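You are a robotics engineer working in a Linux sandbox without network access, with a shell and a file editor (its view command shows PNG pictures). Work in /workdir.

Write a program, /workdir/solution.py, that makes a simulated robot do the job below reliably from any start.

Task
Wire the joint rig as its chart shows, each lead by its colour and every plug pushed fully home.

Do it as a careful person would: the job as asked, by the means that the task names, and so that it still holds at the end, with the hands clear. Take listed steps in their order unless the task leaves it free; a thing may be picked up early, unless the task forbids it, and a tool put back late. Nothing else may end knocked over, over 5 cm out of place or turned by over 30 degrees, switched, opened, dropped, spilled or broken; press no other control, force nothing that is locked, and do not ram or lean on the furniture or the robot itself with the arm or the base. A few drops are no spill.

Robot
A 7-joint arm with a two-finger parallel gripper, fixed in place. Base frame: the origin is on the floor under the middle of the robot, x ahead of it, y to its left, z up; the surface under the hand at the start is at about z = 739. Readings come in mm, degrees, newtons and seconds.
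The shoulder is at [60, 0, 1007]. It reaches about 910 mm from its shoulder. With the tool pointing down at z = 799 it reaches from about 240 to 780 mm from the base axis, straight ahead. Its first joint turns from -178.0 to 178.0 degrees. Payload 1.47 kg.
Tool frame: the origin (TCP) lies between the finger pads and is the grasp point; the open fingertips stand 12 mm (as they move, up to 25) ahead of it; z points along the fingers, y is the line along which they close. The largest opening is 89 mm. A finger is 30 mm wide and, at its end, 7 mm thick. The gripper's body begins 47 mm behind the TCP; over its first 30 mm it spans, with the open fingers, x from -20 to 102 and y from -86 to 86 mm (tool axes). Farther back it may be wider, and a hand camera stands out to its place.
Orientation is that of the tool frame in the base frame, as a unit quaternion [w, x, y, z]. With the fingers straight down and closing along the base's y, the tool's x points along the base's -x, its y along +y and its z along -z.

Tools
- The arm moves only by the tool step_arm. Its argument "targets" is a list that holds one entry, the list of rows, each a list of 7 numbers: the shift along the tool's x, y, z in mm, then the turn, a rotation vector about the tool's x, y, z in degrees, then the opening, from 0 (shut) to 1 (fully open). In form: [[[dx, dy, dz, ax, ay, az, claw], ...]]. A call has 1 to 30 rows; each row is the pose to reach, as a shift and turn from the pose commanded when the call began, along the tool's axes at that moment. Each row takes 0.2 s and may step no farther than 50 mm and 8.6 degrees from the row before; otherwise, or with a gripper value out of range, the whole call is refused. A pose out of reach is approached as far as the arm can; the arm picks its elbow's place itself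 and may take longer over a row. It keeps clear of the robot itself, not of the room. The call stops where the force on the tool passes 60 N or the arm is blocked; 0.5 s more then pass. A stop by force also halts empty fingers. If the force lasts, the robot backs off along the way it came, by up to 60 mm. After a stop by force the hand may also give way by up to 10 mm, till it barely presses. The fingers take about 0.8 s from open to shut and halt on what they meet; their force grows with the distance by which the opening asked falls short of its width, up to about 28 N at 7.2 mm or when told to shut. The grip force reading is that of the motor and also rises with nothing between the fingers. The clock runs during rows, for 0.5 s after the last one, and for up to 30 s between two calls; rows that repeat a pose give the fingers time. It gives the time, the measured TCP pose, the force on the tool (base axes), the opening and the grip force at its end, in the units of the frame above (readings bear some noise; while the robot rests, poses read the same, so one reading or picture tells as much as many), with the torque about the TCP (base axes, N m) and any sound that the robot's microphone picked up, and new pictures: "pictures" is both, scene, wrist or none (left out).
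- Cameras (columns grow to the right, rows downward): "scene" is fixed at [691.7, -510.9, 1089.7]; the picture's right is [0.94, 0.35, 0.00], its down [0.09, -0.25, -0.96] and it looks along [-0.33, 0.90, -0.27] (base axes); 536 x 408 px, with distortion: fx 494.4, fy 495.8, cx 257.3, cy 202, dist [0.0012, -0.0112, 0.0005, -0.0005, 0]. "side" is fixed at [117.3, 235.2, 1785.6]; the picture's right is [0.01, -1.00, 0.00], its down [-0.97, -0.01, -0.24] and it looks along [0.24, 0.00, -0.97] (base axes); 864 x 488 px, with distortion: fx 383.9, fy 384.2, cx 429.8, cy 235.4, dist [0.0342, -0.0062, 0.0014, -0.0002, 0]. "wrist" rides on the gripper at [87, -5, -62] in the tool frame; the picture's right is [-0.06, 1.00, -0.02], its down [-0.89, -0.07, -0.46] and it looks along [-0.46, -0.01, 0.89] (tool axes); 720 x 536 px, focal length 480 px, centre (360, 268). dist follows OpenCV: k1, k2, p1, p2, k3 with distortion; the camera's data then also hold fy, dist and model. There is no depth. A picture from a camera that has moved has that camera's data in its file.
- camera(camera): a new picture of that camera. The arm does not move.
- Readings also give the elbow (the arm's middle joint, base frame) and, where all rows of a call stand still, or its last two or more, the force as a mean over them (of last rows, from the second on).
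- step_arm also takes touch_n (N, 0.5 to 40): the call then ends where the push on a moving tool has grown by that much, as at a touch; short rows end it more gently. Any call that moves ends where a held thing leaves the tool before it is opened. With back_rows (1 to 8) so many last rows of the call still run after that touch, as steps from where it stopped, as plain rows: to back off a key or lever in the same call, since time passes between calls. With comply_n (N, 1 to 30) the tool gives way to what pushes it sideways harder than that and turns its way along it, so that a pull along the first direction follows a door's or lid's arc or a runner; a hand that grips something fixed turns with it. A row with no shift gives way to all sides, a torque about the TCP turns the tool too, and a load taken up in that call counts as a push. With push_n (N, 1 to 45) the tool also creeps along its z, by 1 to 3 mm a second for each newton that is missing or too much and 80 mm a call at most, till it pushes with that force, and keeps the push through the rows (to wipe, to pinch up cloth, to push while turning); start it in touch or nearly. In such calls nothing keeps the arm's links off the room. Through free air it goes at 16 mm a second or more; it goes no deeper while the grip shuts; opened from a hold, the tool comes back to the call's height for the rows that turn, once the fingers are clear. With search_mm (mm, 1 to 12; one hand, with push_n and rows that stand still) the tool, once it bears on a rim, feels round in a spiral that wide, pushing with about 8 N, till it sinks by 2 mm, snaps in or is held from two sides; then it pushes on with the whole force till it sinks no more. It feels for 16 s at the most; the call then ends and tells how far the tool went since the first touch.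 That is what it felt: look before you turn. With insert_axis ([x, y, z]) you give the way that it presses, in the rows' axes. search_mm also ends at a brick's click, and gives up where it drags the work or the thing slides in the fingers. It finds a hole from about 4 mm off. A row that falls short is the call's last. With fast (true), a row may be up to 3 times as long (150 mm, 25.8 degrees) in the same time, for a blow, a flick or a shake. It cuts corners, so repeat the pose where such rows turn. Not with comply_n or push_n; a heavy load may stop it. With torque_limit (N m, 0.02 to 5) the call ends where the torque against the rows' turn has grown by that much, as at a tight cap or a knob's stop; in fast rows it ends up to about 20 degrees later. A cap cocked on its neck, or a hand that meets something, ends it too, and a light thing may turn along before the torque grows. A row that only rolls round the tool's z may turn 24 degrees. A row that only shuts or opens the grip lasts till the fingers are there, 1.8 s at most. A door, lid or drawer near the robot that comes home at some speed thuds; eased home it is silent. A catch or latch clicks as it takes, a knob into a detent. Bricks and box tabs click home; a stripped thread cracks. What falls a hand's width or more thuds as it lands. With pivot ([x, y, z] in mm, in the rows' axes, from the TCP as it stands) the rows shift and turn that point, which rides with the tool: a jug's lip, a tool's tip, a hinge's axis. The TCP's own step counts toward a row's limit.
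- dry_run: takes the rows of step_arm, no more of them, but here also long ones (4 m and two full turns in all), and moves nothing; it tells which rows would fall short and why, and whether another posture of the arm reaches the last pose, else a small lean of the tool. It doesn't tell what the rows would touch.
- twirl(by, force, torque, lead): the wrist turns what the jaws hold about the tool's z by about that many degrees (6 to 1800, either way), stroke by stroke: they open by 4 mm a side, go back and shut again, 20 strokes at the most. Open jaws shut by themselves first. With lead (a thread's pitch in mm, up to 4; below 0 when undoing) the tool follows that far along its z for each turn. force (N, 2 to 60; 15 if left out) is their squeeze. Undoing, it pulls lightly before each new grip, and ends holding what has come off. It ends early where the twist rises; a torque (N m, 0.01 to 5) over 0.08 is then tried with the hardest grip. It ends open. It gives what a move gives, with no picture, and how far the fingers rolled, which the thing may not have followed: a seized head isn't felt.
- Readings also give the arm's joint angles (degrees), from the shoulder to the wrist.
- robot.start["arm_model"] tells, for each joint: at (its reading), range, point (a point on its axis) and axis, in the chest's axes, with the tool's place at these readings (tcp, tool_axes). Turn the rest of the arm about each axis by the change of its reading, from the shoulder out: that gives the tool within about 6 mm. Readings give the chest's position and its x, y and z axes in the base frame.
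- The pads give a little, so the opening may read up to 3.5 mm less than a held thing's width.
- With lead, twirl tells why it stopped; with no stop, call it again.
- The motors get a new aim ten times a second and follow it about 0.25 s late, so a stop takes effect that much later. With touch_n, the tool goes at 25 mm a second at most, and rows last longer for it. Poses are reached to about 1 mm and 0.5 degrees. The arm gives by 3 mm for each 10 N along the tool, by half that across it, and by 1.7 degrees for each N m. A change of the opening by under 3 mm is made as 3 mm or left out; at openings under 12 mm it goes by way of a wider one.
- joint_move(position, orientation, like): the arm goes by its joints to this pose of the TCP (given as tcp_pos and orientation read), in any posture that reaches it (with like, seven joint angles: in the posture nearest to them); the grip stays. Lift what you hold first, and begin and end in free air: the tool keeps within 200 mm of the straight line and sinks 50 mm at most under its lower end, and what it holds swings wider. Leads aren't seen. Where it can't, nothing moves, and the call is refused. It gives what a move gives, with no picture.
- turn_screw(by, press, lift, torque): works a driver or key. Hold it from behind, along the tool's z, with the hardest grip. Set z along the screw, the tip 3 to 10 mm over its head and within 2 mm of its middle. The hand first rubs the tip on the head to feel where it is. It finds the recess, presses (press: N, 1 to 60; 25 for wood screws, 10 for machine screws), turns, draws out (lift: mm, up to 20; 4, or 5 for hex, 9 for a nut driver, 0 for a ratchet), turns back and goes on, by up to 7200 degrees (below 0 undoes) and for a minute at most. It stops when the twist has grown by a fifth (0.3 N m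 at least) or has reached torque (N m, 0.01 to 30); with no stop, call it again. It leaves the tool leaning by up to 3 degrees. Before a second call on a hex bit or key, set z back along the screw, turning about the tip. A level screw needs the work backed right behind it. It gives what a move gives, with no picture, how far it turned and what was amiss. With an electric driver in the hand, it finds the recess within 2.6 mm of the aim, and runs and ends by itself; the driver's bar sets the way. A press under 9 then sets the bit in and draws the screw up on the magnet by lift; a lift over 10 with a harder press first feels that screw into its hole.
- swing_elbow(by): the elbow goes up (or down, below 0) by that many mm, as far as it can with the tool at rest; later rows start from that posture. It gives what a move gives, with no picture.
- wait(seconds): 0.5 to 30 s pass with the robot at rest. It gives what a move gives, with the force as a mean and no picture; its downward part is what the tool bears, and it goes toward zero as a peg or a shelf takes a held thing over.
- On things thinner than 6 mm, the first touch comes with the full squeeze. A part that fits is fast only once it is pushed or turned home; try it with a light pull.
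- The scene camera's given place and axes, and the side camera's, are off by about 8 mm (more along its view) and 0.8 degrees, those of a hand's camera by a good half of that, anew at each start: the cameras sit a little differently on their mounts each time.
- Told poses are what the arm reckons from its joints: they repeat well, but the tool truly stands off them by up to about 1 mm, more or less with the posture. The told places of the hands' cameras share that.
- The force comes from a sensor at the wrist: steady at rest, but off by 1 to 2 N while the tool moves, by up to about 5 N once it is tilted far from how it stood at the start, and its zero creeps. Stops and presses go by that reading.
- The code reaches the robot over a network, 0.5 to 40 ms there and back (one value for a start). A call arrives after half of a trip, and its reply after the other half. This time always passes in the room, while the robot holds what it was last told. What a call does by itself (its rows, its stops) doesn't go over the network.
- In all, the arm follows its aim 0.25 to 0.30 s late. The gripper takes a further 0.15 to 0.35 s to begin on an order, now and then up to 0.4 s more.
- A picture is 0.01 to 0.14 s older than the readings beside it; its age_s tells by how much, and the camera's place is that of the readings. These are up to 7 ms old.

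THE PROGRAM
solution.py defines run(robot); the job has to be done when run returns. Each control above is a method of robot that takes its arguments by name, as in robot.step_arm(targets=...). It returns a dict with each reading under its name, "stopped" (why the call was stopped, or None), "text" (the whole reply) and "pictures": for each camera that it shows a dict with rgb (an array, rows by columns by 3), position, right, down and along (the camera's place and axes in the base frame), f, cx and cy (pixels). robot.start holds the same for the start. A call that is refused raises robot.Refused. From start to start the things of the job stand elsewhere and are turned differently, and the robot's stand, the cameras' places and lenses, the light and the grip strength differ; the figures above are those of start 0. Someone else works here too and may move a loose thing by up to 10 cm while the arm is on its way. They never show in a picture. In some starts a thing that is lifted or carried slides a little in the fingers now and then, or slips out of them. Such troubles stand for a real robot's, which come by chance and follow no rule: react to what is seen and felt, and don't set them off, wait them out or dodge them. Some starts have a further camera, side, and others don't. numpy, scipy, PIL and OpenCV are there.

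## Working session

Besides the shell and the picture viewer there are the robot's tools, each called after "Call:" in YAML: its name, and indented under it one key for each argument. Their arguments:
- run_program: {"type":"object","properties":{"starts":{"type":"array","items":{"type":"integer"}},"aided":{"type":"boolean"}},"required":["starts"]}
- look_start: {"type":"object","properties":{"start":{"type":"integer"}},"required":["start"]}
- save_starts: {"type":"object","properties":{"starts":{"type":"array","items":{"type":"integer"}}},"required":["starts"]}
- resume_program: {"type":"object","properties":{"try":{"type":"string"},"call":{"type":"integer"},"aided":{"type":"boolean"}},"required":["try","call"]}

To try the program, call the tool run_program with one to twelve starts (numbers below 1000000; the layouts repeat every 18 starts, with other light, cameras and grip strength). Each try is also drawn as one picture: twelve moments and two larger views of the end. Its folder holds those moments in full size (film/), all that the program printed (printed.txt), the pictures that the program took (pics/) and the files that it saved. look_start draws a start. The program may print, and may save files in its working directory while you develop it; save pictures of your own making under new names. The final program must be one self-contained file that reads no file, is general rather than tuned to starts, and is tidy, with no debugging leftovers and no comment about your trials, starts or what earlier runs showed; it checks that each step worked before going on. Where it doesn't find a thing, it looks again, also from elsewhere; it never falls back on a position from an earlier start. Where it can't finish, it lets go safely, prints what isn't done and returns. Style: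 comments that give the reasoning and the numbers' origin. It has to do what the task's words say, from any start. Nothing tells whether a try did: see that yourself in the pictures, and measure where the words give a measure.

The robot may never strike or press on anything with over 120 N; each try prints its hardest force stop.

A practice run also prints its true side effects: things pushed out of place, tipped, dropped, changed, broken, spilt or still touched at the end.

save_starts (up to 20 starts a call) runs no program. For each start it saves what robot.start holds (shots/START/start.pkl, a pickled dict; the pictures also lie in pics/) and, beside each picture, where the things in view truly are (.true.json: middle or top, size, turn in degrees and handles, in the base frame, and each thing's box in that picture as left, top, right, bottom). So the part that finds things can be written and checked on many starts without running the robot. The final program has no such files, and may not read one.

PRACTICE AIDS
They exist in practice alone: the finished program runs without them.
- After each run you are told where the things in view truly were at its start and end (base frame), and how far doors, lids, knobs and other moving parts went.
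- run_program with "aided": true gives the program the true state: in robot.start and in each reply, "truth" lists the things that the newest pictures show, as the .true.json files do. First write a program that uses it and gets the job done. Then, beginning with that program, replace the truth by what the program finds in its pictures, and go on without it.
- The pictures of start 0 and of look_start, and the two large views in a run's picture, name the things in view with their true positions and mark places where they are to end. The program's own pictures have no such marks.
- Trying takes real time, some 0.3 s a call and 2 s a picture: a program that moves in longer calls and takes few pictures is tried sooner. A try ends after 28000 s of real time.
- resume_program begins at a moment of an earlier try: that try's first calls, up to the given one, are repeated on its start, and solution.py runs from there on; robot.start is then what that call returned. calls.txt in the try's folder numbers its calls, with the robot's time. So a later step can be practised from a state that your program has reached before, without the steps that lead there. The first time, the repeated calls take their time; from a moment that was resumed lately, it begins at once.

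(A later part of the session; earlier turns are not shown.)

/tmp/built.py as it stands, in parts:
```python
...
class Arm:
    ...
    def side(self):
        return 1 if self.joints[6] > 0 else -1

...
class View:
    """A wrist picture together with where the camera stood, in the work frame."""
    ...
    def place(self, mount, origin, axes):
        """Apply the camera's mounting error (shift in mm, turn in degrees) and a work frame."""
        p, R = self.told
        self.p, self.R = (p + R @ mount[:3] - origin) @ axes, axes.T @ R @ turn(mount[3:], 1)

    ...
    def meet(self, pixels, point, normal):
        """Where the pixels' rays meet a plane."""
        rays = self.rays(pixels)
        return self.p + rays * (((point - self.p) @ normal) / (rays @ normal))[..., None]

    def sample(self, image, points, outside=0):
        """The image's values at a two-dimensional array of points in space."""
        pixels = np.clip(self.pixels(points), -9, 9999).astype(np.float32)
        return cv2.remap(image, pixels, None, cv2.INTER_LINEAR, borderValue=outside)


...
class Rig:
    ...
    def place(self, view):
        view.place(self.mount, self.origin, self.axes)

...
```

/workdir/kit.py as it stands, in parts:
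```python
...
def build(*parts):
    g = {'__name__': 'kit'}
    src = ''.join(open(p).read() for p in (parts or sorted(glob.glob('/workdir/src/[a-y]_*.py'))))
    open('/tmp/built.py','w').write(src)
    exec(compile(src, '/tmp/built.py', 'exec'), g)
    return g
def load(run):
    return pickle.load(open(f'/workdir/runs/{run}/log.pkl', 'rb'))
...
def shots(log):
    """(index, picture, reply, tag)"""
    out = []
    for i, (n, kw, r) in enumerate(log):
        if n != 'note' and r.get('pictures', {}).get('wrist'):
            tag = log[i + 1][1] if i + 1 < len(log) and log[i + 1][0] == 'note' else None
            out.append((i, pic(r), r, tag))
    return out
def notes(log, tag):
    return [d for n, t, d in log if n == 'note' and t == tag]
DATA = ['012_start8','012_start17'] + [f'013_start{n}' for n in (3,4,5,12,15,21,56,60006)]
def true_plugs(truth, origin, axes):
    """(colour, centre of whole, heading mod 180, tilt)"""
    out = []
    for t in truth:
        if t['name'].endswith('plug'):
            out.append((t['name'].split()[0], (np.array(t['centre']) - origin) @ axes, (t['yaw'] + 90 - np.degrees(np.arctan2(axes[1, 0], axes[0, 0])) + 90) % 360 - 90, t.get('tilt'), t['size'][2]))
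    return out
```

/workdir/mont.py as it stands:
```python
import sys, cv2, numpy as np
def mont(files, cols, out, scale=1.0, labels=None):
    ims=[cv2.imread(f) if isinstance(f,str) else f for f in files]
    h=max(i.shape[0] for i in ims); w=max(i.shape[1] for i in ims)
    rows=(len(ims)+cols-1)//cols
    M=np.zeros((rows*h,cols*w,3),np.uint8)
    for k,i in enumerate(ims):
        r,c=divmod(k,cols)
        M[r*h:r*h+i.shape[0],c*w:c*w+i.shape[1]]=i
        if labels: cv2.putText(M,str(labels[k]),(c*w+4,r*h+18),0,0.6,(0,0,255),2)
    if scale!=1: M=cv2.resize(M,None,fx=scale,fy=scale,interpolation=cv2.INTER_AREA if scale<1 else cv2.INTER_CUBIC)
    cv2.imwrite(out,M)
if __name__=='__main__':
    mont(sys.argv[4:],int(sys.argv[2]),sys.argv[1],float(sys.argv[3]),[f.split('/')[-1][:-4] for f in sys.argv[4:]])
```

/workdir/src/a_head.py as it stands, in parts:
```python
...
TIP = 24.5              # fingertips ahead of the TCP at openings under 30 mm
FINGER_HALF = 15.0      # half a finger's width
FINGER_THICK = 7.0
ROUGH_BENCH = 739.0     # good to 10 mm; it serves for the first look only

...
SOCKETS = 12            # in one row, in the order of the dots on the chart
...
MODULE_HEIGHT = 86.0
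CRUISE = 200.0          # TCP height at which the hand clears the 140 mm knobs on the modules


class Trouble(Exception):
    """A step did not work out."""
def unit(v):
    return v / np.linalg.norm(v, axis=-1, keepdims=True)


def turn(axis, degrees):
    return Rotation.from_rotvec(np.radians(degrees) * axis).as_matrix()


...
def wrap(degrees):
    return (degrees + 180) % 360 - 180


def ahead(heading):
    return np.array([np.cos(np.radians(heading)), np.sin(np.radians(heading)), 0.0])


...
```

View /workdir/v/a.png

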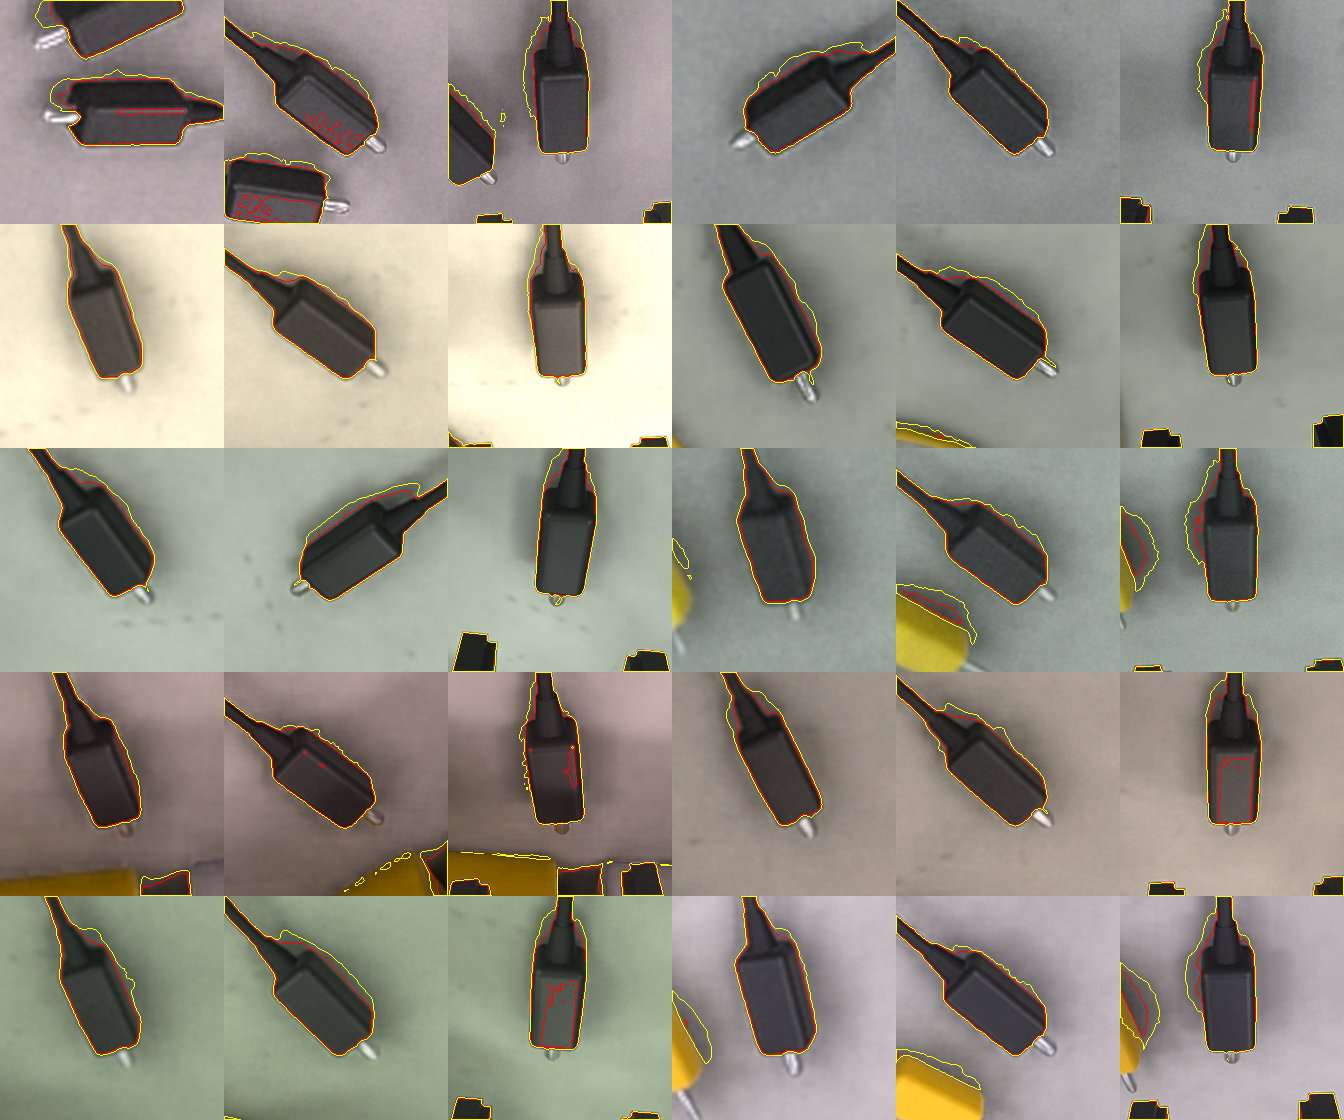

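```bash
cd /workdir && rm v/a.png; python3 - <<'EOF'
s = open('src/a_head.py').read()
s = s.replace('''CRUISE = 200.0          # TCP height at which the hand clears the 140 mm knobs on the modules
''', '''KNOB_HEIGHT = 142.0     # the knobs and the stop button stand on the modules, 30 mm or more back
CRUISE = 200.0          # TCP height at which the fingertips clear the knobs by 30 mm
BODY = np.array([16.0, 8.0, 8.0])   # half sizes of a plug's body
PIN = 14.0              # the longest of the metal ends
BOOT = 13.0             # the stiff sleeve between body and cable
HUES = {"orange": 24, "yellow": 52, "green": 135, "blue": 222}
''')
s += '''def block(xs, ys, zs):
    """All points with these coordinates, as a list."""
    return np.stack(np.meshgrid(xs, ys, zs), -1).reshape(-1, 3).astype(float)


def hand_parts(opening):
    """Boxes round the hand in the tool frame, as (x, y, z) ranges. The first six are the fingers."""
    gap = opening / 2
    finger = [((-15, 15), (gap, gap + 7), (12, TIP)), ((-15, 15), (gap, gap + 15), (-22, 12)),
              ((-19, 19), (gap, gap + 50), (-60, -22))]
    body = [((-24, 40), (-54, 54), (-150, -47)), ((-58, -24), (-40, 40), (-150, -79))]
    camera = [((40, 108), (-50, 50), (-90, -45))]
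    return finger + [(xs, (-ys[1], -ys[0]), zs) for xs, ys, zs in finger] + body + camera


'''
s = s.replace('''FINGER_THICK = 7.0
''','')
open('src/a_head.py','w').write(s)
EOF
cat > src/d_chart.py <<'EOF'
def colour_strengths(balanced, shade):
    """How strongly each pixel shows each lead's colour; from 1 on it counts as that colour.

    `balanced` is RGB over that of the grey ground, `shade` brightness over that of the ground
    nearby. The leads' saturation is over 0.4 and the ground's under 0.1; even where its gloss
    mirrors a lamp, black is under 0.62 of the ground.
    """
    hue = cv2.cvtColor(balanced.astype(np.float32), cv2.COLOR_RGB2HSV)[..., 0]
    vivid = np.ptp(balanced, axis=-1) / (balanced.max(-1) + 0.1) / 0.27
    nearest = np.argmin([np.abs(wrap(hue - own)) for own in HUES.values()], axis=0)
    strengths = {colour: vivid * (nearest == k) for k, colour in enumerate(HUES)}
    strengths["black"] = np.log(np.clip(shade, 0.1, 1)) / np.log(0.62) * (vivid < 0.8)
    return {colour: strength.astype(np.float32) for colour, strength in strengths.items()}


def read_chart(left, right, middle):
    """The chart's wiring as socket index -> colour, or None if it does not read consistently.

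    The two views share one standpoint, so they join up on any plane. The plane used is roughly
    that of the board, which leans back behind the rig, at 1 mm a pixel.
    """
    plane = ([middle, 225, 240] + np.arange(-380, 380)[:, None] * X
             + np.arange(150, -150, -1)[:, None, None] * (turn(X, -27) @ Z))
    halves = [view.sample(view.rgb, half) for view, half in zip((left, right), np.split(plane, 2, axis=1))]
    papers = [np.median(paper, (0, 1)) for paper in (halves[0][100:250, -200:], halves[1][100:250, :200])]
    sheet = cv2.GaussianBlur(np.hstack([half / paper for half, paper in zip(halves, papers)]), (0, 0), 1)

    # A socket is a 15 mm dot with bare paper to either side. Lines and letters are under 9 mm wide.
    ink = (1 - sheet.min(-1)).astype(np.float32)
    solid = cv2.erode(ink, cv2.getStructuringElement(cv2.MORPH_ELLIPSE, (11, 11)))
    beside = np.max([np.roll(ink, shift, axis=1) for shift in (-15, -11, 11, 15)], axis=0)
    is_dot = (solid - np.abs(beside) > 0.3) & (np.roll(ink, 11, axis=0) < 0.3)
    dots = cv2.connectedComponentsWithStats(cv2.dilate(is_dot.astype(np.uint8), np.ones((5, 5))))[3][1:]
    row = max((dots[np.abs(dots[:, 1] - y) < 6] for y in dots[:, 1]), key=len, default=[])
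    if len(row) != SOCKETS:
        return None

    # Each lead is a line of its own colour that leaves both its dots downward.
    wiring = {}
    for colour, strength in colour_strengths(sheet, sheet.max(-1)).items():
        ends = [k for k, (x, y) in enumerate(sorted(row.round().astype(int).tolist()))
                if np.median(strength[y + 18:y + 38, x - 1:x + 2]) > 1]
        if len(ends) != 2:
            return None
        wiring.update(dict.fromkeys(ends, colour))
    return wiring


EOF
cat > src/e_plugs.py <<'EOF'
@dataclass(eq=False)
class Plug:
    colour: str
    centre: np.ndarray      # of the body
    heading: float
    pitch: float = 0.0      # nose up
    score: float = 0.0
    covered: float = 0.0    # share of the body that other leads hide

    @property
    def axes(self):
        return turn(Z, self.heading) @ turn(Y, -self.pitch)

    def carry(self, points):
        """Points given in the plug's own frame (x toward the pin), in the rig's frame."""
        return self.centre + points @ self.axes.T


class Sight:
    """A view of the bench, sorted into the leads' colours. `solids` are point sets that hide it."""

    # Probes in a plug's frame: on the body, on the boot, and just clear of its front and flanks.
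    INSIDE = block(np.linspace(-14.5, 14.5, 9), np.linspace(-6.5, 6.5, 5), 0)
    TAIL = block(np.linspace(-34, -22, 5), (-1.5, 1.5), 0)
    FRONT = block((18, 20, 23), (-5, -2, 2, 5), 0)
    FLANKS = np.r_[block(np.linspace(-14, 14, 5), (-11.5, -9.5, 9.5, 11.5), 0), block((-25, -20), (-7.5, 7.5), 0)]

    def __init__(self, view, solids):
        self.view = view
        self.seen = np.ones(view.grey.shape, np.float32)
        for solid in solids:
            corners = np.clip(view.pixels(solid), -30000, 30000).astype(np.int32)
            cv2.fillConvexPoly(self.seen, cv2.convexHull(corners), 0)
        pixels = np.argwhere(self.seen)[::37]
        on_bench = pixels[view.meet(pixels[:, ::-1], np.zeros(3), Z)[:, 1] > -BENCH_DEPTH]
        if len(on_bench) < 100:
            raise Trouble("the bench is not in view")
        white = np.median(view.rgb[tuple(on_bench.T)], axis=0)
        # Closing over 45 mm wipes out even two plugs side by side, but keeps the broad shadows.
        size = int(45 * view.f * -view.R[2, 2] / view.p[2]) | 1
        ground = cv2.morphologyEx(cv2.GaussianBlur(view.grey, (0, 0), 2) * self.seen,
                                  cv2.MORPH_CLOSE, np.ones((size, size)))
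        self.strengths = colour_strengths(cv2.GaussianBlur(view.rgb / white, (0, 0), 0.7),
                                          cv2.GaussianBlur(view.grey, (0, 0), 0.7) / (ground + 1))
        self.masks = {colour: (strength > 1) * self.seen for colour, strength in self.strengths.items()}
        # Shadows at the foot of a plug pass for faint black, so only deep black counts as in the way.
        self.solid = {**self.masks, "black": (self.strengths["black"] > 1.7) * self.seen}

    def others(self, colour):
        return sum(mask for other, mask in self.solid.items() if other != colour)

    def plugs(self, colour):
        """The plugs of one colour, taken as lying on the bench, best first."""
        view, own = self.view, self.masks[colour]
        if not own.any():
            return []
        grid = np.stack(np.meshgrid(np.arange(-450.0, 450) + view.meet(view.centre, np.zeros(3), Z)[0],
                                    np.arange(-BENCH_DEPTH - 60, 40), BODY[2], indexing="ij"), -1)[:, :, 0]

        def footprint(mask):
            """Where the mask holds both at a body's foot and at its top, which undoes the slant."""
            return np.minimum(view.sample(mask, grid - 6 * Z), view.sample(mask, grid + 6 * Z))

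        plain, level = footprint(own), view.sample(own, grid)
        likely = footprint(np.maximum(own, 0.7 * cv2.dilate(self.others(colour) + 1 - self.seen, None).clip(0, 1)))
        cells = np.argwhere((cv2.blur(likely, (11, 11)) > 0.7) & (cv2.blur(plain, (21, 21)) > 0.3))
        cells = cells[((cells >= 40) & (cells < np.array(plain.shape) - 40)).all(1)]
        if not len(cells):
            return []

        def share(image, probes, heading):
            at = cells[:, None] + (probes @ turn(Z, heading).T)[:, :2].round().astype(int)
            return image[at[..., 0], at[..., 1]].mean(1)

        headings = np.arange(-90, 270, 5)
        scores = np.array([share(likely, self.INSIDE, h) + 0.4 * share(level, self.TAIL, h)
                           - 0.3 * share(plain, self.FRONT, h) - 0.4 * share(plain, self.FLANKS, h)
                           for h in headings])
        found = []
        while scores.max() > 0.95:      # a plug that lies free scores up to 1.4
            best, cell = np.unravel_index(scores.argmax(), scores.shape)
            plug = Plug(colour, grid[tuple(cells[cell])], headings[best], score=scores.max())
            plug.covered = view.sample(self.others(colour), plug.carry(self.INSIDE + BODY * Z)[None]).mean()
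            found.append(plug)
            offsets = (grid[tuple(cells.T)] - plug.centre) @ plug.axes
            scores[:, (np.abs(offsets) < BODY + 6).all(1)] = 0
        return found

    def edges(self, plug, reach):
        """Pair points on the body's outline with the sharpest edge within `reach` mm of each.

        Gives the points (plug frame), the edges' pixels, and normals scaled so that a miss comes
        out in mm, weighted by the edge's contrast.
        """
        view = self.view
        # The body is a box with edges rounded by 2 mm.
        skin = (block(*np.c_[2 - BODY, BODY - 2])[:, None] + 2 * unit(block(*[(-3, -1, 1, 3)] * 3))).reshape(-1, 3)
        outline = skin[cv2.convexHull(view.pixels(plug.carry(skin)).astype(np.float32), returnPoints=False)[:, 0]]
        outline = np.r_[outline, outline[:1]]
        run = np.r_[0, np.linalg.norm(np.diff(view.pixels(plug.carry(outline)), axis=0), axis=1).cumsum()]
        stations = np.linspace(0, run[-1], 80, endpoint=False)
        points = np.column_stack([np.interp(stations, run, column) for column in outline.T])
        pixels = view.pixels(plug.carry(points))
        normals = unit(np.roll(pixels, -1, axis=0) - np.roll(pixels, 1, axis=0))[:, ::-1] * [1, -1]
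        scale = view.f / ((plug.centre - view.p) @ view.R[:, 2])
        steps = np.arange(-reach * scale, reach * scale, 0.25)
        probes = (pixels[:, None] + steps[:, None] * normals[:, None]).astype(np.float32)
        profile, seen = (cv2.remap(image, probes, None, cv2.INTER_LINEAR)
                         for image in (self.strengths[plug.colour], self.seen))
        fall = -4 * ndimage.gaussian_filter1d(profile, 2, axis=1, order=1, mode="nearest")
        weights = np.clip(fall.max(1) / 0.15 - 0.5, 0, 1) * seen.min(1)
        return points, pixels + steps[fall.argmax(1), None] * normals, normals * weights[:, None] / scale

    def cable(self, plug):
        """Follow the cable back from the boot for up to 100 mm: (point, heading toward the plug)."""
        trail = cv2.GaussianBlur(np.maximum(self.masks[plug.colour], 0.5 * self.others(plug.colour)), (0, 0), 2)
        at, heading, path = plug.carry(-(BODY[0] + BOOT) * X), plug.heading, []
        for _ in range(20):
            options = heading + np.arange(-21, 22, 3)
            probes = at - np.array([ahead(h) for h in options])[:, None] * np.arange(3, 15)[:, None]
            fits = self.view.sample(trail, probes).mean(1) - 0.002 * np.abs(options - heading)
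            if fits.max() < 0.3:
                break
            heading = options[fits.argmax()]
            at = at - 5 * ahead(heading)
            at[2] = max(CABLE / 2, at[2] - 0.7)     # it sags to the bench within 40 mm
            path.append((at, heading))
        return path


def fit_plug(plug, sights, slack):
    """Fit a plug's outline to the pictures; `slack` is how far x, y, z, heading and pitch may be off.

    The score of the result is the share of its outline that lies on an edge.
    """
    def moved(x):
        return replace(plug, centre=plug.centre + x[:3], heading=plug.heading + x[3], pitch=plug.pitch + x[4])

    def miss(x, pairs):
        return np.concatenate([0.5 * x / slack] + [
            ((sight.view.pixels(moved(x).carry(points)) - pixels) * normals).sum(1)
            for sight, (points, pixels, normals) in zip(sights, pairs)])

    x = np.zeros(5)
    for reach in (4, 3, 2, 2):
        pairs = [sight.edges(moved(x), reach) for sight in sights]
        x = least_squares(miss, x, args=(pairs,), loss="cauchy", f_scale=reach / 5, x_scale=slack, ftol=1e-4).x
    sharp = np.concatenate([normals.any(1) for _, _, normals in pairs])
    return replace(moved(x), score=np.mean(sharp & (np.abs(miss(x, pairs)[5:]) < 0.7)))


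EOF
sed -i 's/^BODY = /BENCH_DEPTH = 285.0     # from the faces to the front edge of the bench\nBODY = /; s/^HUES = /CABLE = 5.0\nHUES = /' src/a_head.py
cat > t8.py <<'EOF'
from kit import *
from mont import mont
import time
globals().update(build())
def tool(r,origin,axes):
    return (np.array(r['tcp_pos'])-origin)@axes, axes.T@Rotation.from_quat(np.roll(r['orientation'],-1)).as_matrix()
ims=[]; E=[]
for run in DATA:
    log=load(run); mount,origin,axes,marks=notes(log,'rig')[0]; T=true_plugs(log[0][2]['truth'],origin,axes)
    T=[(c,at-(L-32)/2*ahead(h),h) for c,at,h,_,L in T]
    ch=[]; best=np.zeros(len(T)); t0=time.time(); n=0
    for i,p,r,tag in shots(log):
        v=View(p); v.place(mount,origin,axes)
        if tag=='chart': ch.append(v)
        if tag in('survey','near','hover'):
            tp,tR=tool(r,origin,axes); n+=1
            solids=[tp+block(*b)@tR.T for b in hand_parts(r['gripper_width'])[:6]]+[block((x-50,x+50),(-1,110),(0,KNOB_HEIGHT)) for x in marks if abs(x-v.p[0])<600]
            s=Sight(v,solids)
            im=v.rgb[...,::-1].copy(); im[s.seen==0]//=2
            for c in s.masks:
                for pl in s.plugs(c):
                    d=[np.linalg.norm((pl.centre-at)[:2]) if c==cc else 999 for cc,at,h in T]; k=np.argmin(d)
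                    if d[k]>3.5 or abs(wrap(pl.heading-T[k][2]))>9: print(run,i,tag,'BAD',c,'d %.1f dh %.0f score %.2f'%(d[k],wrap(pl.heading-T[k][2]),pl.score),v.pixels(pl.centre).round())
                    elif tag=='survey': best[k]=max(best[k],pl.score)
                    if tag=='hover' and np.linalg.norm((pl.centre-tp)[:2])<25:
                        f=fit_plug(pl,[prev,s],np.array([9,9,9,20,20.])); e=(f.centre-T[k][1])@f.axes
                        E.append(np.r_[e[:2],f.centre[2],wrap(f.heading-T[k][2]),f.pitch,f.score])
            prev=s
            if run in DATA[:3] and n in (3,7,8): ims.append(im)
    if len(ch)==2: ch.sort(key=lambda v:v.R[0,2]); print(read_chart(*ch,(min(marks)+max(marks))/2))
    print(run,best,'%.2f s/view'%((time.time()-t0)/n))
print(np.array(E))
mont(ims,3,'v/a.png',0.6)
EOF
python3 t8.py
```

```text
012_start8 48 survey BAD black d 4.0 dh -2 score 1.28 [374. 127.]
012_start8 48 survey BAD black d 165.5 dh 73 score 1.01 [148. 119.]
012_start8 51 near BAD yellow d 6.5 dh 84 score 1.27 [556. 383.]
012_start8 51 near BAD yellow d 6.2 dh -116 score 1.27 [550. 409.]
012_start8 55 hover BAD yellow d 6.6 dh -166 score 1.26 [386. 517.]
012_start8 55 hover BAD yellow d 16.3 dh 139 score 1.09 [394. 503.]
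012_start8 55 hover BAD black d 23.5 dh -167 score 0.98 [352. 202.]
012_start8 60 near BAD black d 8.7 dh -12 score 1.17 [693. 517.]
012_start8 60 near BAD black d 7.8 dh -77 score 1.10 [704. 496.]
012_start8 64 hover BAD blue d 4.1 dh 2 score 1.22 [514. 356.]
012_start8 [1.31 1.3  1.39 1.4  1.31 1.3  1.39 1.39 1.32 1.34] 0.57 s/view
012_start17 51 survey BAD orange d 999.0 dh -58 score 1.15 [595. 443.]
012_start17 51 survey BAD orange d 999.0 dh -73 score 1.11 [601. 458.]
012_start17 51 survey BAD orange d 999.0 dh -178 score 1.11 [481. 478.]
012_start17 51 survey BAD orange d 999.0 dh 97 score 1.09 [484. 496.]
012_start17 51 survey BAD orange d 999.0 dh -118 score 1.08 [620. 446.]
012_start17 51 survey BAD orange d 999.0 dh -128 score 1.05 [484. 485.]
012_start17 51 survey BAD orange d 999.0 dh 122 score 1.04 [480. 505.]
012_start17 51 survey BAD orange d 999.0 dh -83 score 1.01 [470. 488.]
012_start17 51 survey BAD orange d 999.0 dh 127 score 0.98 [683. 418.]
012_start17 58 hover BAD black d 22.6 dh 167 score 0.98 [345. 223.]
012_start17 67 hover BAD yellow d 22.3 dh -179 score 0.95 [631. 310.]
012_start17 [1.27 1.32 1.4  1.39 1.36 1.36 1.37 1.36 1.28 1.3 ] 0.55 s/view
013_start3 57 survey BAD black d 999.0 dh -178 score 1.19 [101. 413.]
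013_start3 57 survey BAD black d 999.0 dh -73 score 1.16 [ 86. 425.]
013_start3 57 survey BAD black d 999.0 dh -3 score 1.10 [120. 426.]
013_start3 57 survey BAD black d 999.0 dh -63 score 1.06 [120. 447.]
013_start3 57 survey BAD black d 999.0 dh 47 score 1.03 [117. 434.]
013_start3 57 survey BAD black d 999.0 dh 102 score 1.03 [ 70. 395.]
013_start3 57 survey BAD black d 999.0 dh -88 score 1.01 [ 96. 431.]
013_start3 66 hover BAD black d 21.6 dh -164 score 1.01 [380. 238.]
{7: 'orange', 8: 'orange', 1: 'yellow', 3: 'yellow', 9: 'green', 10: 'green', 5: 'blue', 6: 'blue', 0: 'black', 2: 'black'}
013_start3 [1.37 1.39 1.37 1.37 1.34 1.38 1.38 1.4  1.27 1.28] 0.55 s/view
013_start4 50 survey BAD black d 3.6 dh 1 score 1.23 [617.  49.]
013_start4 50 survey BAD black d 18.5 dh -28 score 1.00 [447. 166.]
013_start4 50 survey BAD black d 19.3 dh -174 score 0.96 [610.  18.]
013_start4 64 hover BAD black d 23.4 dh -164 score 1.01 [373. 207.]
013_start4 64 hover BAD black d 21.9 dh -168 score 1.00 [ 86. 321.]
{7: 'orange', 8: 'orange', 1: 'yellow', 3: 'yellow', 9: 'green', 10: 'green', 5: 'blue', 6: 'blue', 0: 'black', 2: 'black'}
013_start4 [1.36 1.38 1.39 1.4  1.35 1.32 1.35 1.37 1.33 1.28] 0.47 s/view
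013_start5 48 survey BAD black d 156.3 dh -22 score 1.11 [107. 101.]
013_start5 51 survey BAD black d 24.0 dh -165 score 1.03 [600. 234.]
013_start5 51 survey BAD black d 23.4 dh -177 score 1.00 [476. 276.]
013_start5 61 near BAD black d 23.7 dh -167 score 1.01 [270.  69.]
013_start5 65 hover BAD black d 23.7 dh -165 score 0.99 [410. 138.]
{7: 'orange', 8: 'orange', 1: 'yellow', 3: 'yellow', 9: 'green', 10: 'green', 5: 'blue', 6: 'blue', 0: 'black', 2: 'black'}
013_start5 [1.35 1.38 1.38 1.38 1.38 1.39 1.38 1.39 1.37 1.32] 0.45 s/view
013_start12 50 survey BAD yellow d 5.8 dh -10 score 1.03 [706. 109.]
013_start12 53 survey BAD orange d 22.0 dh -166 score 0.98 [393. 284.]
013_start12 57 near BAD black d 4.5 dh 9 score 1.22 [252. 344.]
013_start12 61 hover BAD black d 23.7 dh -166 score 0.98 [335. 192.]
013_start12 70 hover BAD green d 19.2 dh 163 score 0.96 [354. 198.]
{7: 'orange', 8: 'orange', 1: 'yellow', 3: 'yellow', 9: 'green', 10: 'green', 5: 'blue', 6: 'blue', 0: 'black', 2: 'black'}
013_start12 [1.31 1.33 1.37 1.4  1.37 1.37 1.35 1.37 1.34 1.35] 0.52 s/view
013_start15 42 survey BAD orange d 948.6 dh -134 score 1.01 [708. 300.]
013_start15 48 survey BAD yellow d 8.2 dh 1 score 1.26 [695.  81.]
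013_start15 59 hover BAD black d 22.1 dh -163 score 1.00 [290. 190.]
013_start15 67 hover BAD yellow d 20.2 dh 175 score 1.02 [555. 447.]
013_start15 67 hover BAD blue d 4.0 dh 1 score 1.28 [370. 457.]
013_start15 67 hover BAD black d 6.9 dh 39 score 1.12 [686. 481.]
{7: 'orange', 8: 'orange', 1: 'yellow', 3: 'yellow', 9: 'green', 10: 'green', 5: 'blue', 6: 'blue', 0: 'black', 2: 'black'}
013_start15 [1.37 1.37 1.4  1.4  1.39 1.4  1.4  1.4  1.35 1.35] 0.50 s/view
013_start21 50 survey BAD black d 24.7 dh 167 score 0.98 [386. 200.]
013_start21 53 survey BAD yellow d 22.3 dh 164 score 0.96 [369. 273.]
013_start21 53 survey BAD black d 23.6 dh 165 score 0.98 [591. 267.]
013_start21 59 survey BAD blue d 23.6 dh 177 score 0.95 [661.  18.]
013_start21 63 near BAD yellow d 12.2 dh -11 score 1.04 [ 36. 469.]
013_start21 63 near BAD yellow d 11.5 dh 139 score 0.96 [ 19. 444.]
013_start21 67 hover BAD black d 23.7 dh -168 score 1.01 [342. 243.]
013_start21 72 near BAD blue d 23.0 dh -168 score 0.95 [172. 123.]
{7: 'orange', 8: 'orange', 1: 'yellow', 3: 'yellow', 9: 'green', 10: 'green', 5: 'blue', 6: 'blue', 0: 'black', 2: 'black'}
013_start21 [1.35 1.39 1.39 1.39 1.37 1.38 1.37 1.39 1.32 1.34] 0.47 s/view
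013_start56 49 survey BAD yellow d 3.6 dh 0 score 1.38 [213. 302.]
013_start56 52 survey BAD yellow d 4.3 dh 0 score 1.37 [484. 321.]
013_start56 66 hover BAD black d 22.5 dh -166 score 1.01 [393. 219.]
{7: 'orange', 8: 'orange', 1: 'yellow', 3: 'yellow', 9: 'green', 10: 'green', 5: 'blue', 6: 'blue', 0: 'black', 2: 'black'}
013_start56 [1.38 1.35 0.   1.4  1.38 1.39 1.37 1.38 1.32 1.35] 0.45 s/view
013_start60006 60 survey BAD green d 3.9 dh -2 score 1.33 [334. 343.]
013_start60006 60 survey BAD green d 3.7 dh -2 score 1.33 [249. 374.]
013_start60006 67 near BAD yellow d 13.5 dh -24 score 1.00 [206. 468.]
013_start60006 67 near BAD yellow d 9.4 dh 176 score 0.97 [185. 446.]
013_start60006 71 hover BAD black d 23.1 dh -165 score 0.96 [341. 229.]
{7: 'orange', 8: 'orange', 1: 'yellow', 3: 'yellow', 9: 'green', 10: 'green', 5: 'blue', 6: 'blue', 0: 'black', 2: 'black'}
013_start60006 [1.38 1.37 1.39 1.38 1.37 1.38 1.37 1.4  1.33 1.31] 0.49 s/view
[[   0.37    0.23    8.14   -0.09   -6.65    0.78]
 [  20.29   -2.74   10.64 -164.37   10.23    0.28]
 [  -0.09   -0.46    8.33    1.05   -6.49    0.85]
 [   0.27    0.62    8.11   -1.14   -7.36    0.82]
 [  19.68    0.9    -3.32  170.9     7.61    0.36]
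 [  -0.29   -0.22    7.33   -0.65   -6.2     0.88]
 [   1.43   -0.28    6.63   -0.25   -3.35    0.66]
 [  17.59   -1.34   11.6  -164.01   16.18    0.26]
 [   1.21   -0.05    7.35    0.25   -6.      0.82]
 [   0.07   -0.89    7.15   -0.08   -3.22    0.71]
 [  19.95   -1.63   10.8  -162.06   10.65    0.23]
 [   0.44   -0.04    7.83    0.1    -4.15    0.89]
 [  -0.15    0.57    7.83    2.02   -8.32    0.74]
 [  19.3    -2.97    3.32 -164.59  -12.      0.23]
 [  -0.51   -0.09    9.15    0.51   -2.57    0.79]
 [   1.35   -0.52    7.15   -0.66   -7.72    0.75]
 [  24.31   -2.57   16.66 -164.65  -11.19    0.26]
 [   0.27   -0.38    7.88   -0.08   -1.34    0.76]
 [  15.71    1.52   10.49  166.36   21.13    0.27]
 [   1.01   -1.13    7.29   -0.85   -7.76    0.74]
 [  19.7    -1.02    9.12 -161.31    6.44    0.23]
 [  -0.1    -0.9     8.13   -0.58   -7.4     0.86]
 [   0.95   -0.06    7.12   -0.46   -5.64    0.78]
 [  22.35   -2.18    9.15 -167.66   27.82    0.29]
 [  -0.21   -0.55    7.73    0.5     0.26    0.8 ]
 [   1.37   -1.43    7.47   -1.09   -5.82    0.7 ]
 [  20.16   -1.13    9.89 -161.26    5.98    0.26]
 [   0.74   -0.66    6.97    0.42   -5.      0.84]
 [   0.66   -0.91    7.74   -0.87   -6.26    0.76]
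 [  18.41   -1.14    7.56 -160.46    2.27    0.28]
 [   0.5    -0.75    6.93   -0.08   -2.04    0.82]]
```

```bash
cd /workdir && cat >> kit.py <<'EOF'
def sights_of(G, run, tags=None):
    from scipy.spatial.transform import Rotation
    log=load(run); mount,origin,axes,marks=notes(log,'rig')[0]
    for i,p,r,tag in shots(log):
        if tags and tag not in tags and i not in tags: continue
        v=G['View'](p); v.place(mount,origin,axes)
        tp=(np.array(r['tcp_pos'])-origin)@axes; tR=axes.T@Rotation.from_quat(np.roll(r['orientation'],-1)).as_matrix()
        solids=[tp+G['block'](*b)@tR.T for b in G['hand_parts'](r['gripper_width'])[:6]]+[G['block']((x-50,x+50),(-1,110),(0,142)) for x in marks if abs(x-v.p[0])<600]
        s=G['Sight'](v,solids); s.tp,s.tR,s.tag,s.i=tp,tR,tag,i
        s.T=[(c,at-(L-32)/2*G['ahead'](h),h) for c,at,h,_,L in true_plugs(r.get('truth') or [],origin,axes)]
        yield s
EOF
cat > t9.py <<'EOF'
from kit import *
from mont import mont
G=build(); globals().update(G)
ims=[]
for run in DATA[1:5:3]:
    S=list(sights_of(G,run,('near','hover')))
    for a,b in (S[:2],S[2:]):
        c,at,h=min(b.T,key=lambda t:np.linalg.norm((t[1]-b.tp)[:2]))
        f=fit_plug(Plug(c,at,h),[a,b],np.array([9,9,9,20,.01]))
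        for s in (a,b):
            pts,pix,nor=s.edges(f,2); c0=s.view.pixels(f.centre); sc=s.view.f/np.linalg.norm(f.centre-s.view.p); z=7/sc
            M=np.array([[z,0,200-z*c0[0]],[0,z,200-z*c0[1]]]); im=cv2.warpAffine(s.view.rgb[...,::-1],M,(400,400),flags=cv2.INTER_CUBIC)
            for p,q,n in zip(s.view.pixels(f.carry(pts)),pix,nor):
                cv2.circle(im,tuple(((p-c0)*z+200).round().astype(int)),1,(0,0,255),-1)
                if n.any(): cv2.circle(im,tuple(((q-c0)*z+200).round().astype(int)),1,(255,255,0),-1)
            ims.append(im)
mont(ims,4,'v/a.png',1)
EOF
python3 t9.py
```

```text
(no output)
```

View /workdir/v/a.png

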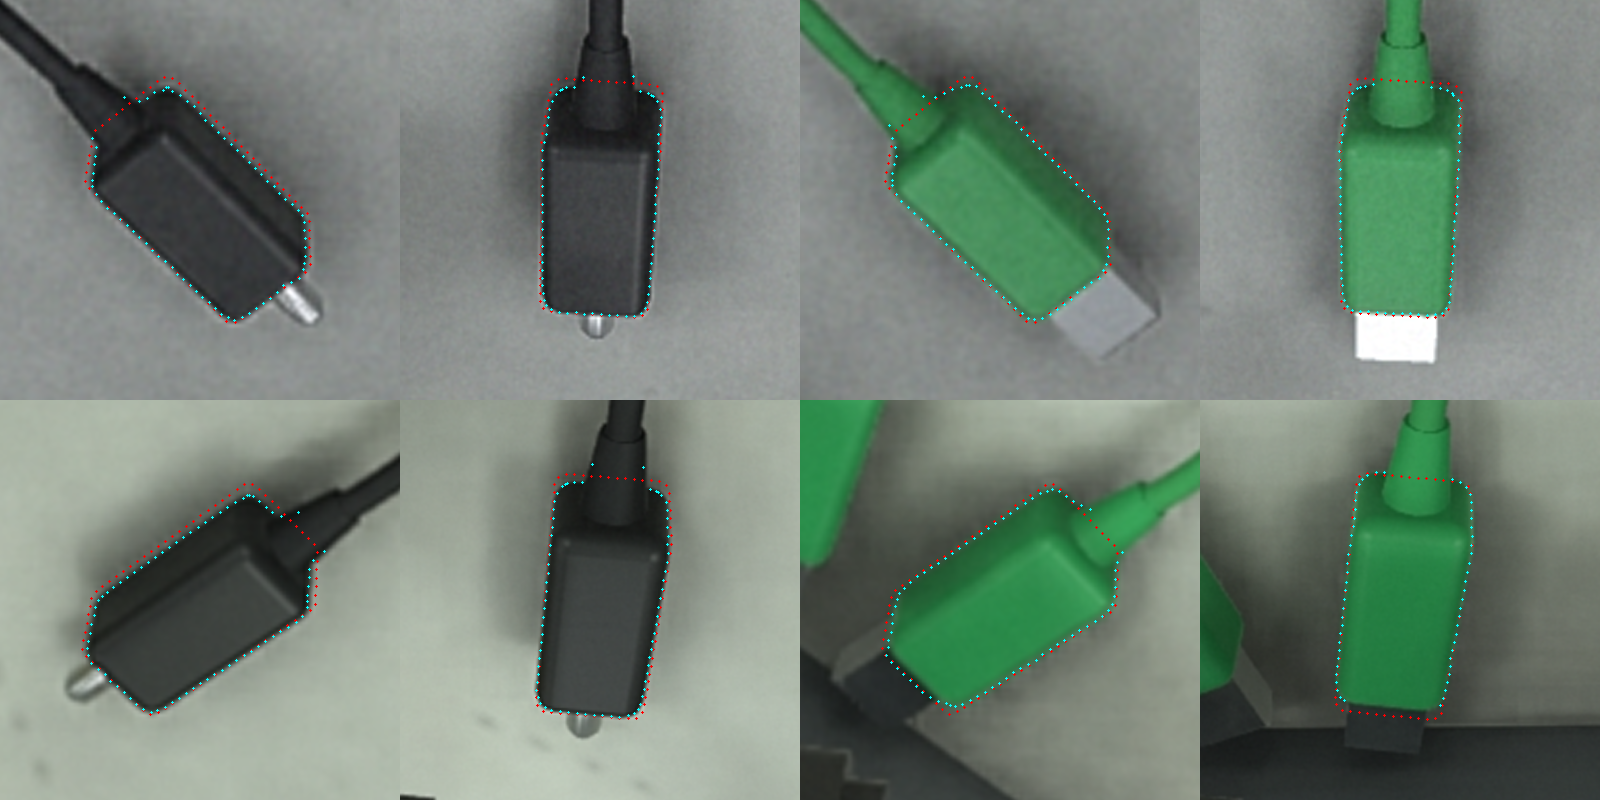

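```bash
cd /workdir && rm v/a.png; python3 - <<'EOF'
s = open('src/e_plugs.py').read()
s = s.replace("edges rounded by 2 mm", "edges rounded by 3 mm").replace("np.c_[2 - BODY, BODY - 2])[:, None] + 2 *", "np.c_[3 - BODY, BODY - 3])[:, None] + 3 *")
s = s.replace('''        Gives the points (plug frame), the edges' pixels, and normals scaled so that a miss comes
        out in mm, weighted by the edge's contrast.
''', '''        Gives the points (plug frame), the edges' pixels, normals scaled so that a miss comes
        out in mm, and weights for the edges' contrast.
''')
s = s.replace("normals, normals * weights[:, None] / scale", "normals, normals / scale, weights")
a = s.index("    def miss(x, pairs):"); 
s = s[:a] + '''    def miss(x, pairs):
        # Blur makes a dark thing's edges look up to 0.5 mm tighter; x[5] takes that up.
        return np.concatenate([0.5 * x / slack] + [
            weights * (((sight.view.pixels(moved(x).carry(points)) - pixels) * normals).sum(1) + x[5])
            for sight, (points, pixels, normals, weights) in zip(sights, pairs)])

    x, slack = np.zeros(6), np.r_[slack, 0.5]
    for reach in (4, 3, 2, 2):
        pairs = [sight.edges(moved(x), reach) for sight in sights]
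        x = least_squares(miss, x, args=(pairs,), loss="cauchy", f_scale=reach / 5, x_scale=slack, ftol=1e-4).x
    sharp = np.concatenate([weights > 0 for *_, weights in pairs])
    return replace(moved(x), score=np.mean(sharp & (np.abs(miss(x, pairs)[6:]) < 0.7)))


'''
s = s.replace("plain, level = footprint(own), view.sample(own, grid)", "plain, level = footprint(own), view.sample(self.solid[colour], grid)")
s = s.replace("while scores.max() > 0.95:", "while scores.max() > 1.05:")
s = s.replace("np.arange(-BENCH_DEPTH - 60, 40)", "np.arange(-BENCH_DEPTH - 50, 35)")
open('src/e_plugs.py','w').write(s)
EOF
python3 t8.py | grep -v "^{" | cut -c1-110
```

```text
012_start8 51 near BAD yellow d 6.5 dh 84 score 1.27 [556. 383.]
012_start8 51 near BAD yellow d 6.2 dh -116 score 1.27 [550. 409.]
012_start8 55 hover BAD yellow d 6.6 dh -166 score 1.26 [386. 517.]
012_start8 55 hover BAD yellow d 16.3 dh 139 score 1.09 [394. 503.]
012_start8 60 near BAD black d 9.8 dh -7 score 1.13 [691. 517.]
012_start8 60 near BAD black d 8.1 dh -82 score 1.07 [703. 496.]
012_start8 64 hover BAD blue d 4.1 dh 2 score 1.22 [514. 356.]
012_start8 [1.27 1.28 1.39 1.4  1.31 1.3  1.39 1.39 1.32 1.34] 0.53 s/view
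012_start17 51 survey BAD orange d 999.0 dh -58 score 1.15 [595. 443.]
012_start17 51 survey BAD orange d 999.0 dh -73 score 1.11 [601. 458.]
012_start17 51 survey BAD orange d 999.0 dh -178 score 1.11 [481. 478.]
012_start17 51 survey BAD orange d 999.0 dh 97 score 1.09 [484. 496.]
012_start17 51 survey BAD orange d 999.0 dh -118 score 1.08 [620. 446.]
012_start17 51 survey BAD orange d 999.0 dh -128 score 1.05 [484. 485.]
012_start17 [1.22 1.25 1.4  1.39 1.36 1.36 1.37 1.36 1.28 1.3 ] 0.49 s/view
013_start3 57 survey BAD black d 999.0 dh -178 score 1.19 [101. 413.]
013_start3 57 survey BAD black d 999.0 dh 107 score 1.10 [123. 433.]
013_start3 57 survey BAD black d 999.0 dh -93 score 1.09 [ 87. 425.]
013_start3 57 survey BAD black d 999.0 dh -63 score 1.06 [120. 447.]
013_start3 66 hover BAD black d 4.6 dh 6 score 1.25 [306. 391.]
013_start3 [1.33 1.34 1.37 1.37 1.34 1.38 1.38 1.4  1.27 1.28] 0.50 s/view
013_start4 [1.33 1.34 1.39 1.4  1.35 1.32 1.35 1.37 1.33 1.28] 0.41 s/view
013_start5 48 survey BAD black d 5.1 dh 5 score 1.27 [321. 222.]
013_start5 48 survey BAD black d 155.3 dh -27 score 1.10 [102. 105.]
013_start5 [1.34 1.34 1.38 1.38 1.38 1.39 1.38 1.39 1.37 1.32] 0.40 s/view
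013_start12 57 near BAD black d 6.3 dh 14 score 1.20 [254. 342.]
013_start12 [1.27 1.26 1.37 1.4  1.37 1.37 1.35 1.37 1.34 1.35] 0.47 s/view
013_start15 48 survey BAD yellow d 8.2 dh 1 score 1.26 [695.  81.]
013_start15 67 hover BAD blue d 4.0 dh 1 score 1.28 [370. 457.]
013_start15 67 hover BAD black d 6.8 dh -1 score 1.09 [681. 481.]
013_start15 [1.34 1.34 1.4  1.4  1.39 1.4  1.4  1.4  1.35 1.35] 0.45 s/view
013_start21 [1.32 1.35 1.39 1.39 1.37 1.38 1.37 1.39 1.32 1.34] 0.43 s/view
013_start56 49 survey BAD yellow d 3.6 dh 0 score 1.38 [213. 302.]
013_start56 52 survey BAD yellow d 4.3 dh 0 score 1.37 [484. 321.]
013_start56 52 survey BAD black d 3.6 dh -1 score 1.34 [680. 290.]
013_start56 62 near BAD black d 3.7 dh 11 score 1.19 [308. 350.]
013_start56 [1.24 1.29 0.   1.4  1.38 1.39 1.37 1.38 1.32 1.35] 0.41 s/view
013_start60006 60 survey BAD green d 3.9 dh -2 score 1.33 [334. 343.]
013_start60006 60 survey BAD green d 3.7 dh -2 score 1.33 [249. 374.]
013_start60006 [1.31 1.29 1.39 1.38 1.37 1.38 1.37 1.4  1.33 1.31] 0.45 s/view
[[ 0.21  0.28  8.49 -0.58 -1.24  0.91]
 [-0.15 -0.47  8.49  0.6  -2.45  0.93]
 [-0.04  0.63  8.72 -0.54 -2.23  0.94]
 [-0.36 -0.2   7.46 -0.23 -2.61  0.91]
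 [ 0.44 -0.22  8.14  0.35 -0.68  0.92]
 [ 1.1  -0.07  7.42  0.11 -1.8   0.93]
 [-0.1  -0.87  8.08  0.08 -1.98  0.91]
 [ 0.1  -0.09  8.23 -0.24 -1.31  0.93]
 [-1.12  0.45  9.01  1.12 -2.4   0.93]
 [-0.94 -0.09  9.4   0.33 -0.8   0.81]
 [ 0.36 -0.47  8.19 -0.05 -1.68  0.94]
 [-0.01 -0.39  8.04 -0.24 -0.35  0.81]
 [ 0.25 -1.    8.2   0.14 -1.92  0.91]
 [-0.3  -0.88  8.31 -0.05 -2.8   0.93]
 [-0.15  0.03  8.22 -0.42 -0.41  0.93]
 [-0.02 -0.62  8.47  0.43 -1.5   0.93]
 [ 0.56 -1.39  8.76 -0.54 -1.91  0.93]
 [ 0.42 -0.71  7.22 -0.23 -0.81  0.93]
 [ 0.18 -0.86  8.75 -0.39 -1.94  0.93]
 [ 0.39 -0.78  7.12 -0.36 -0.43  0.84]]
```

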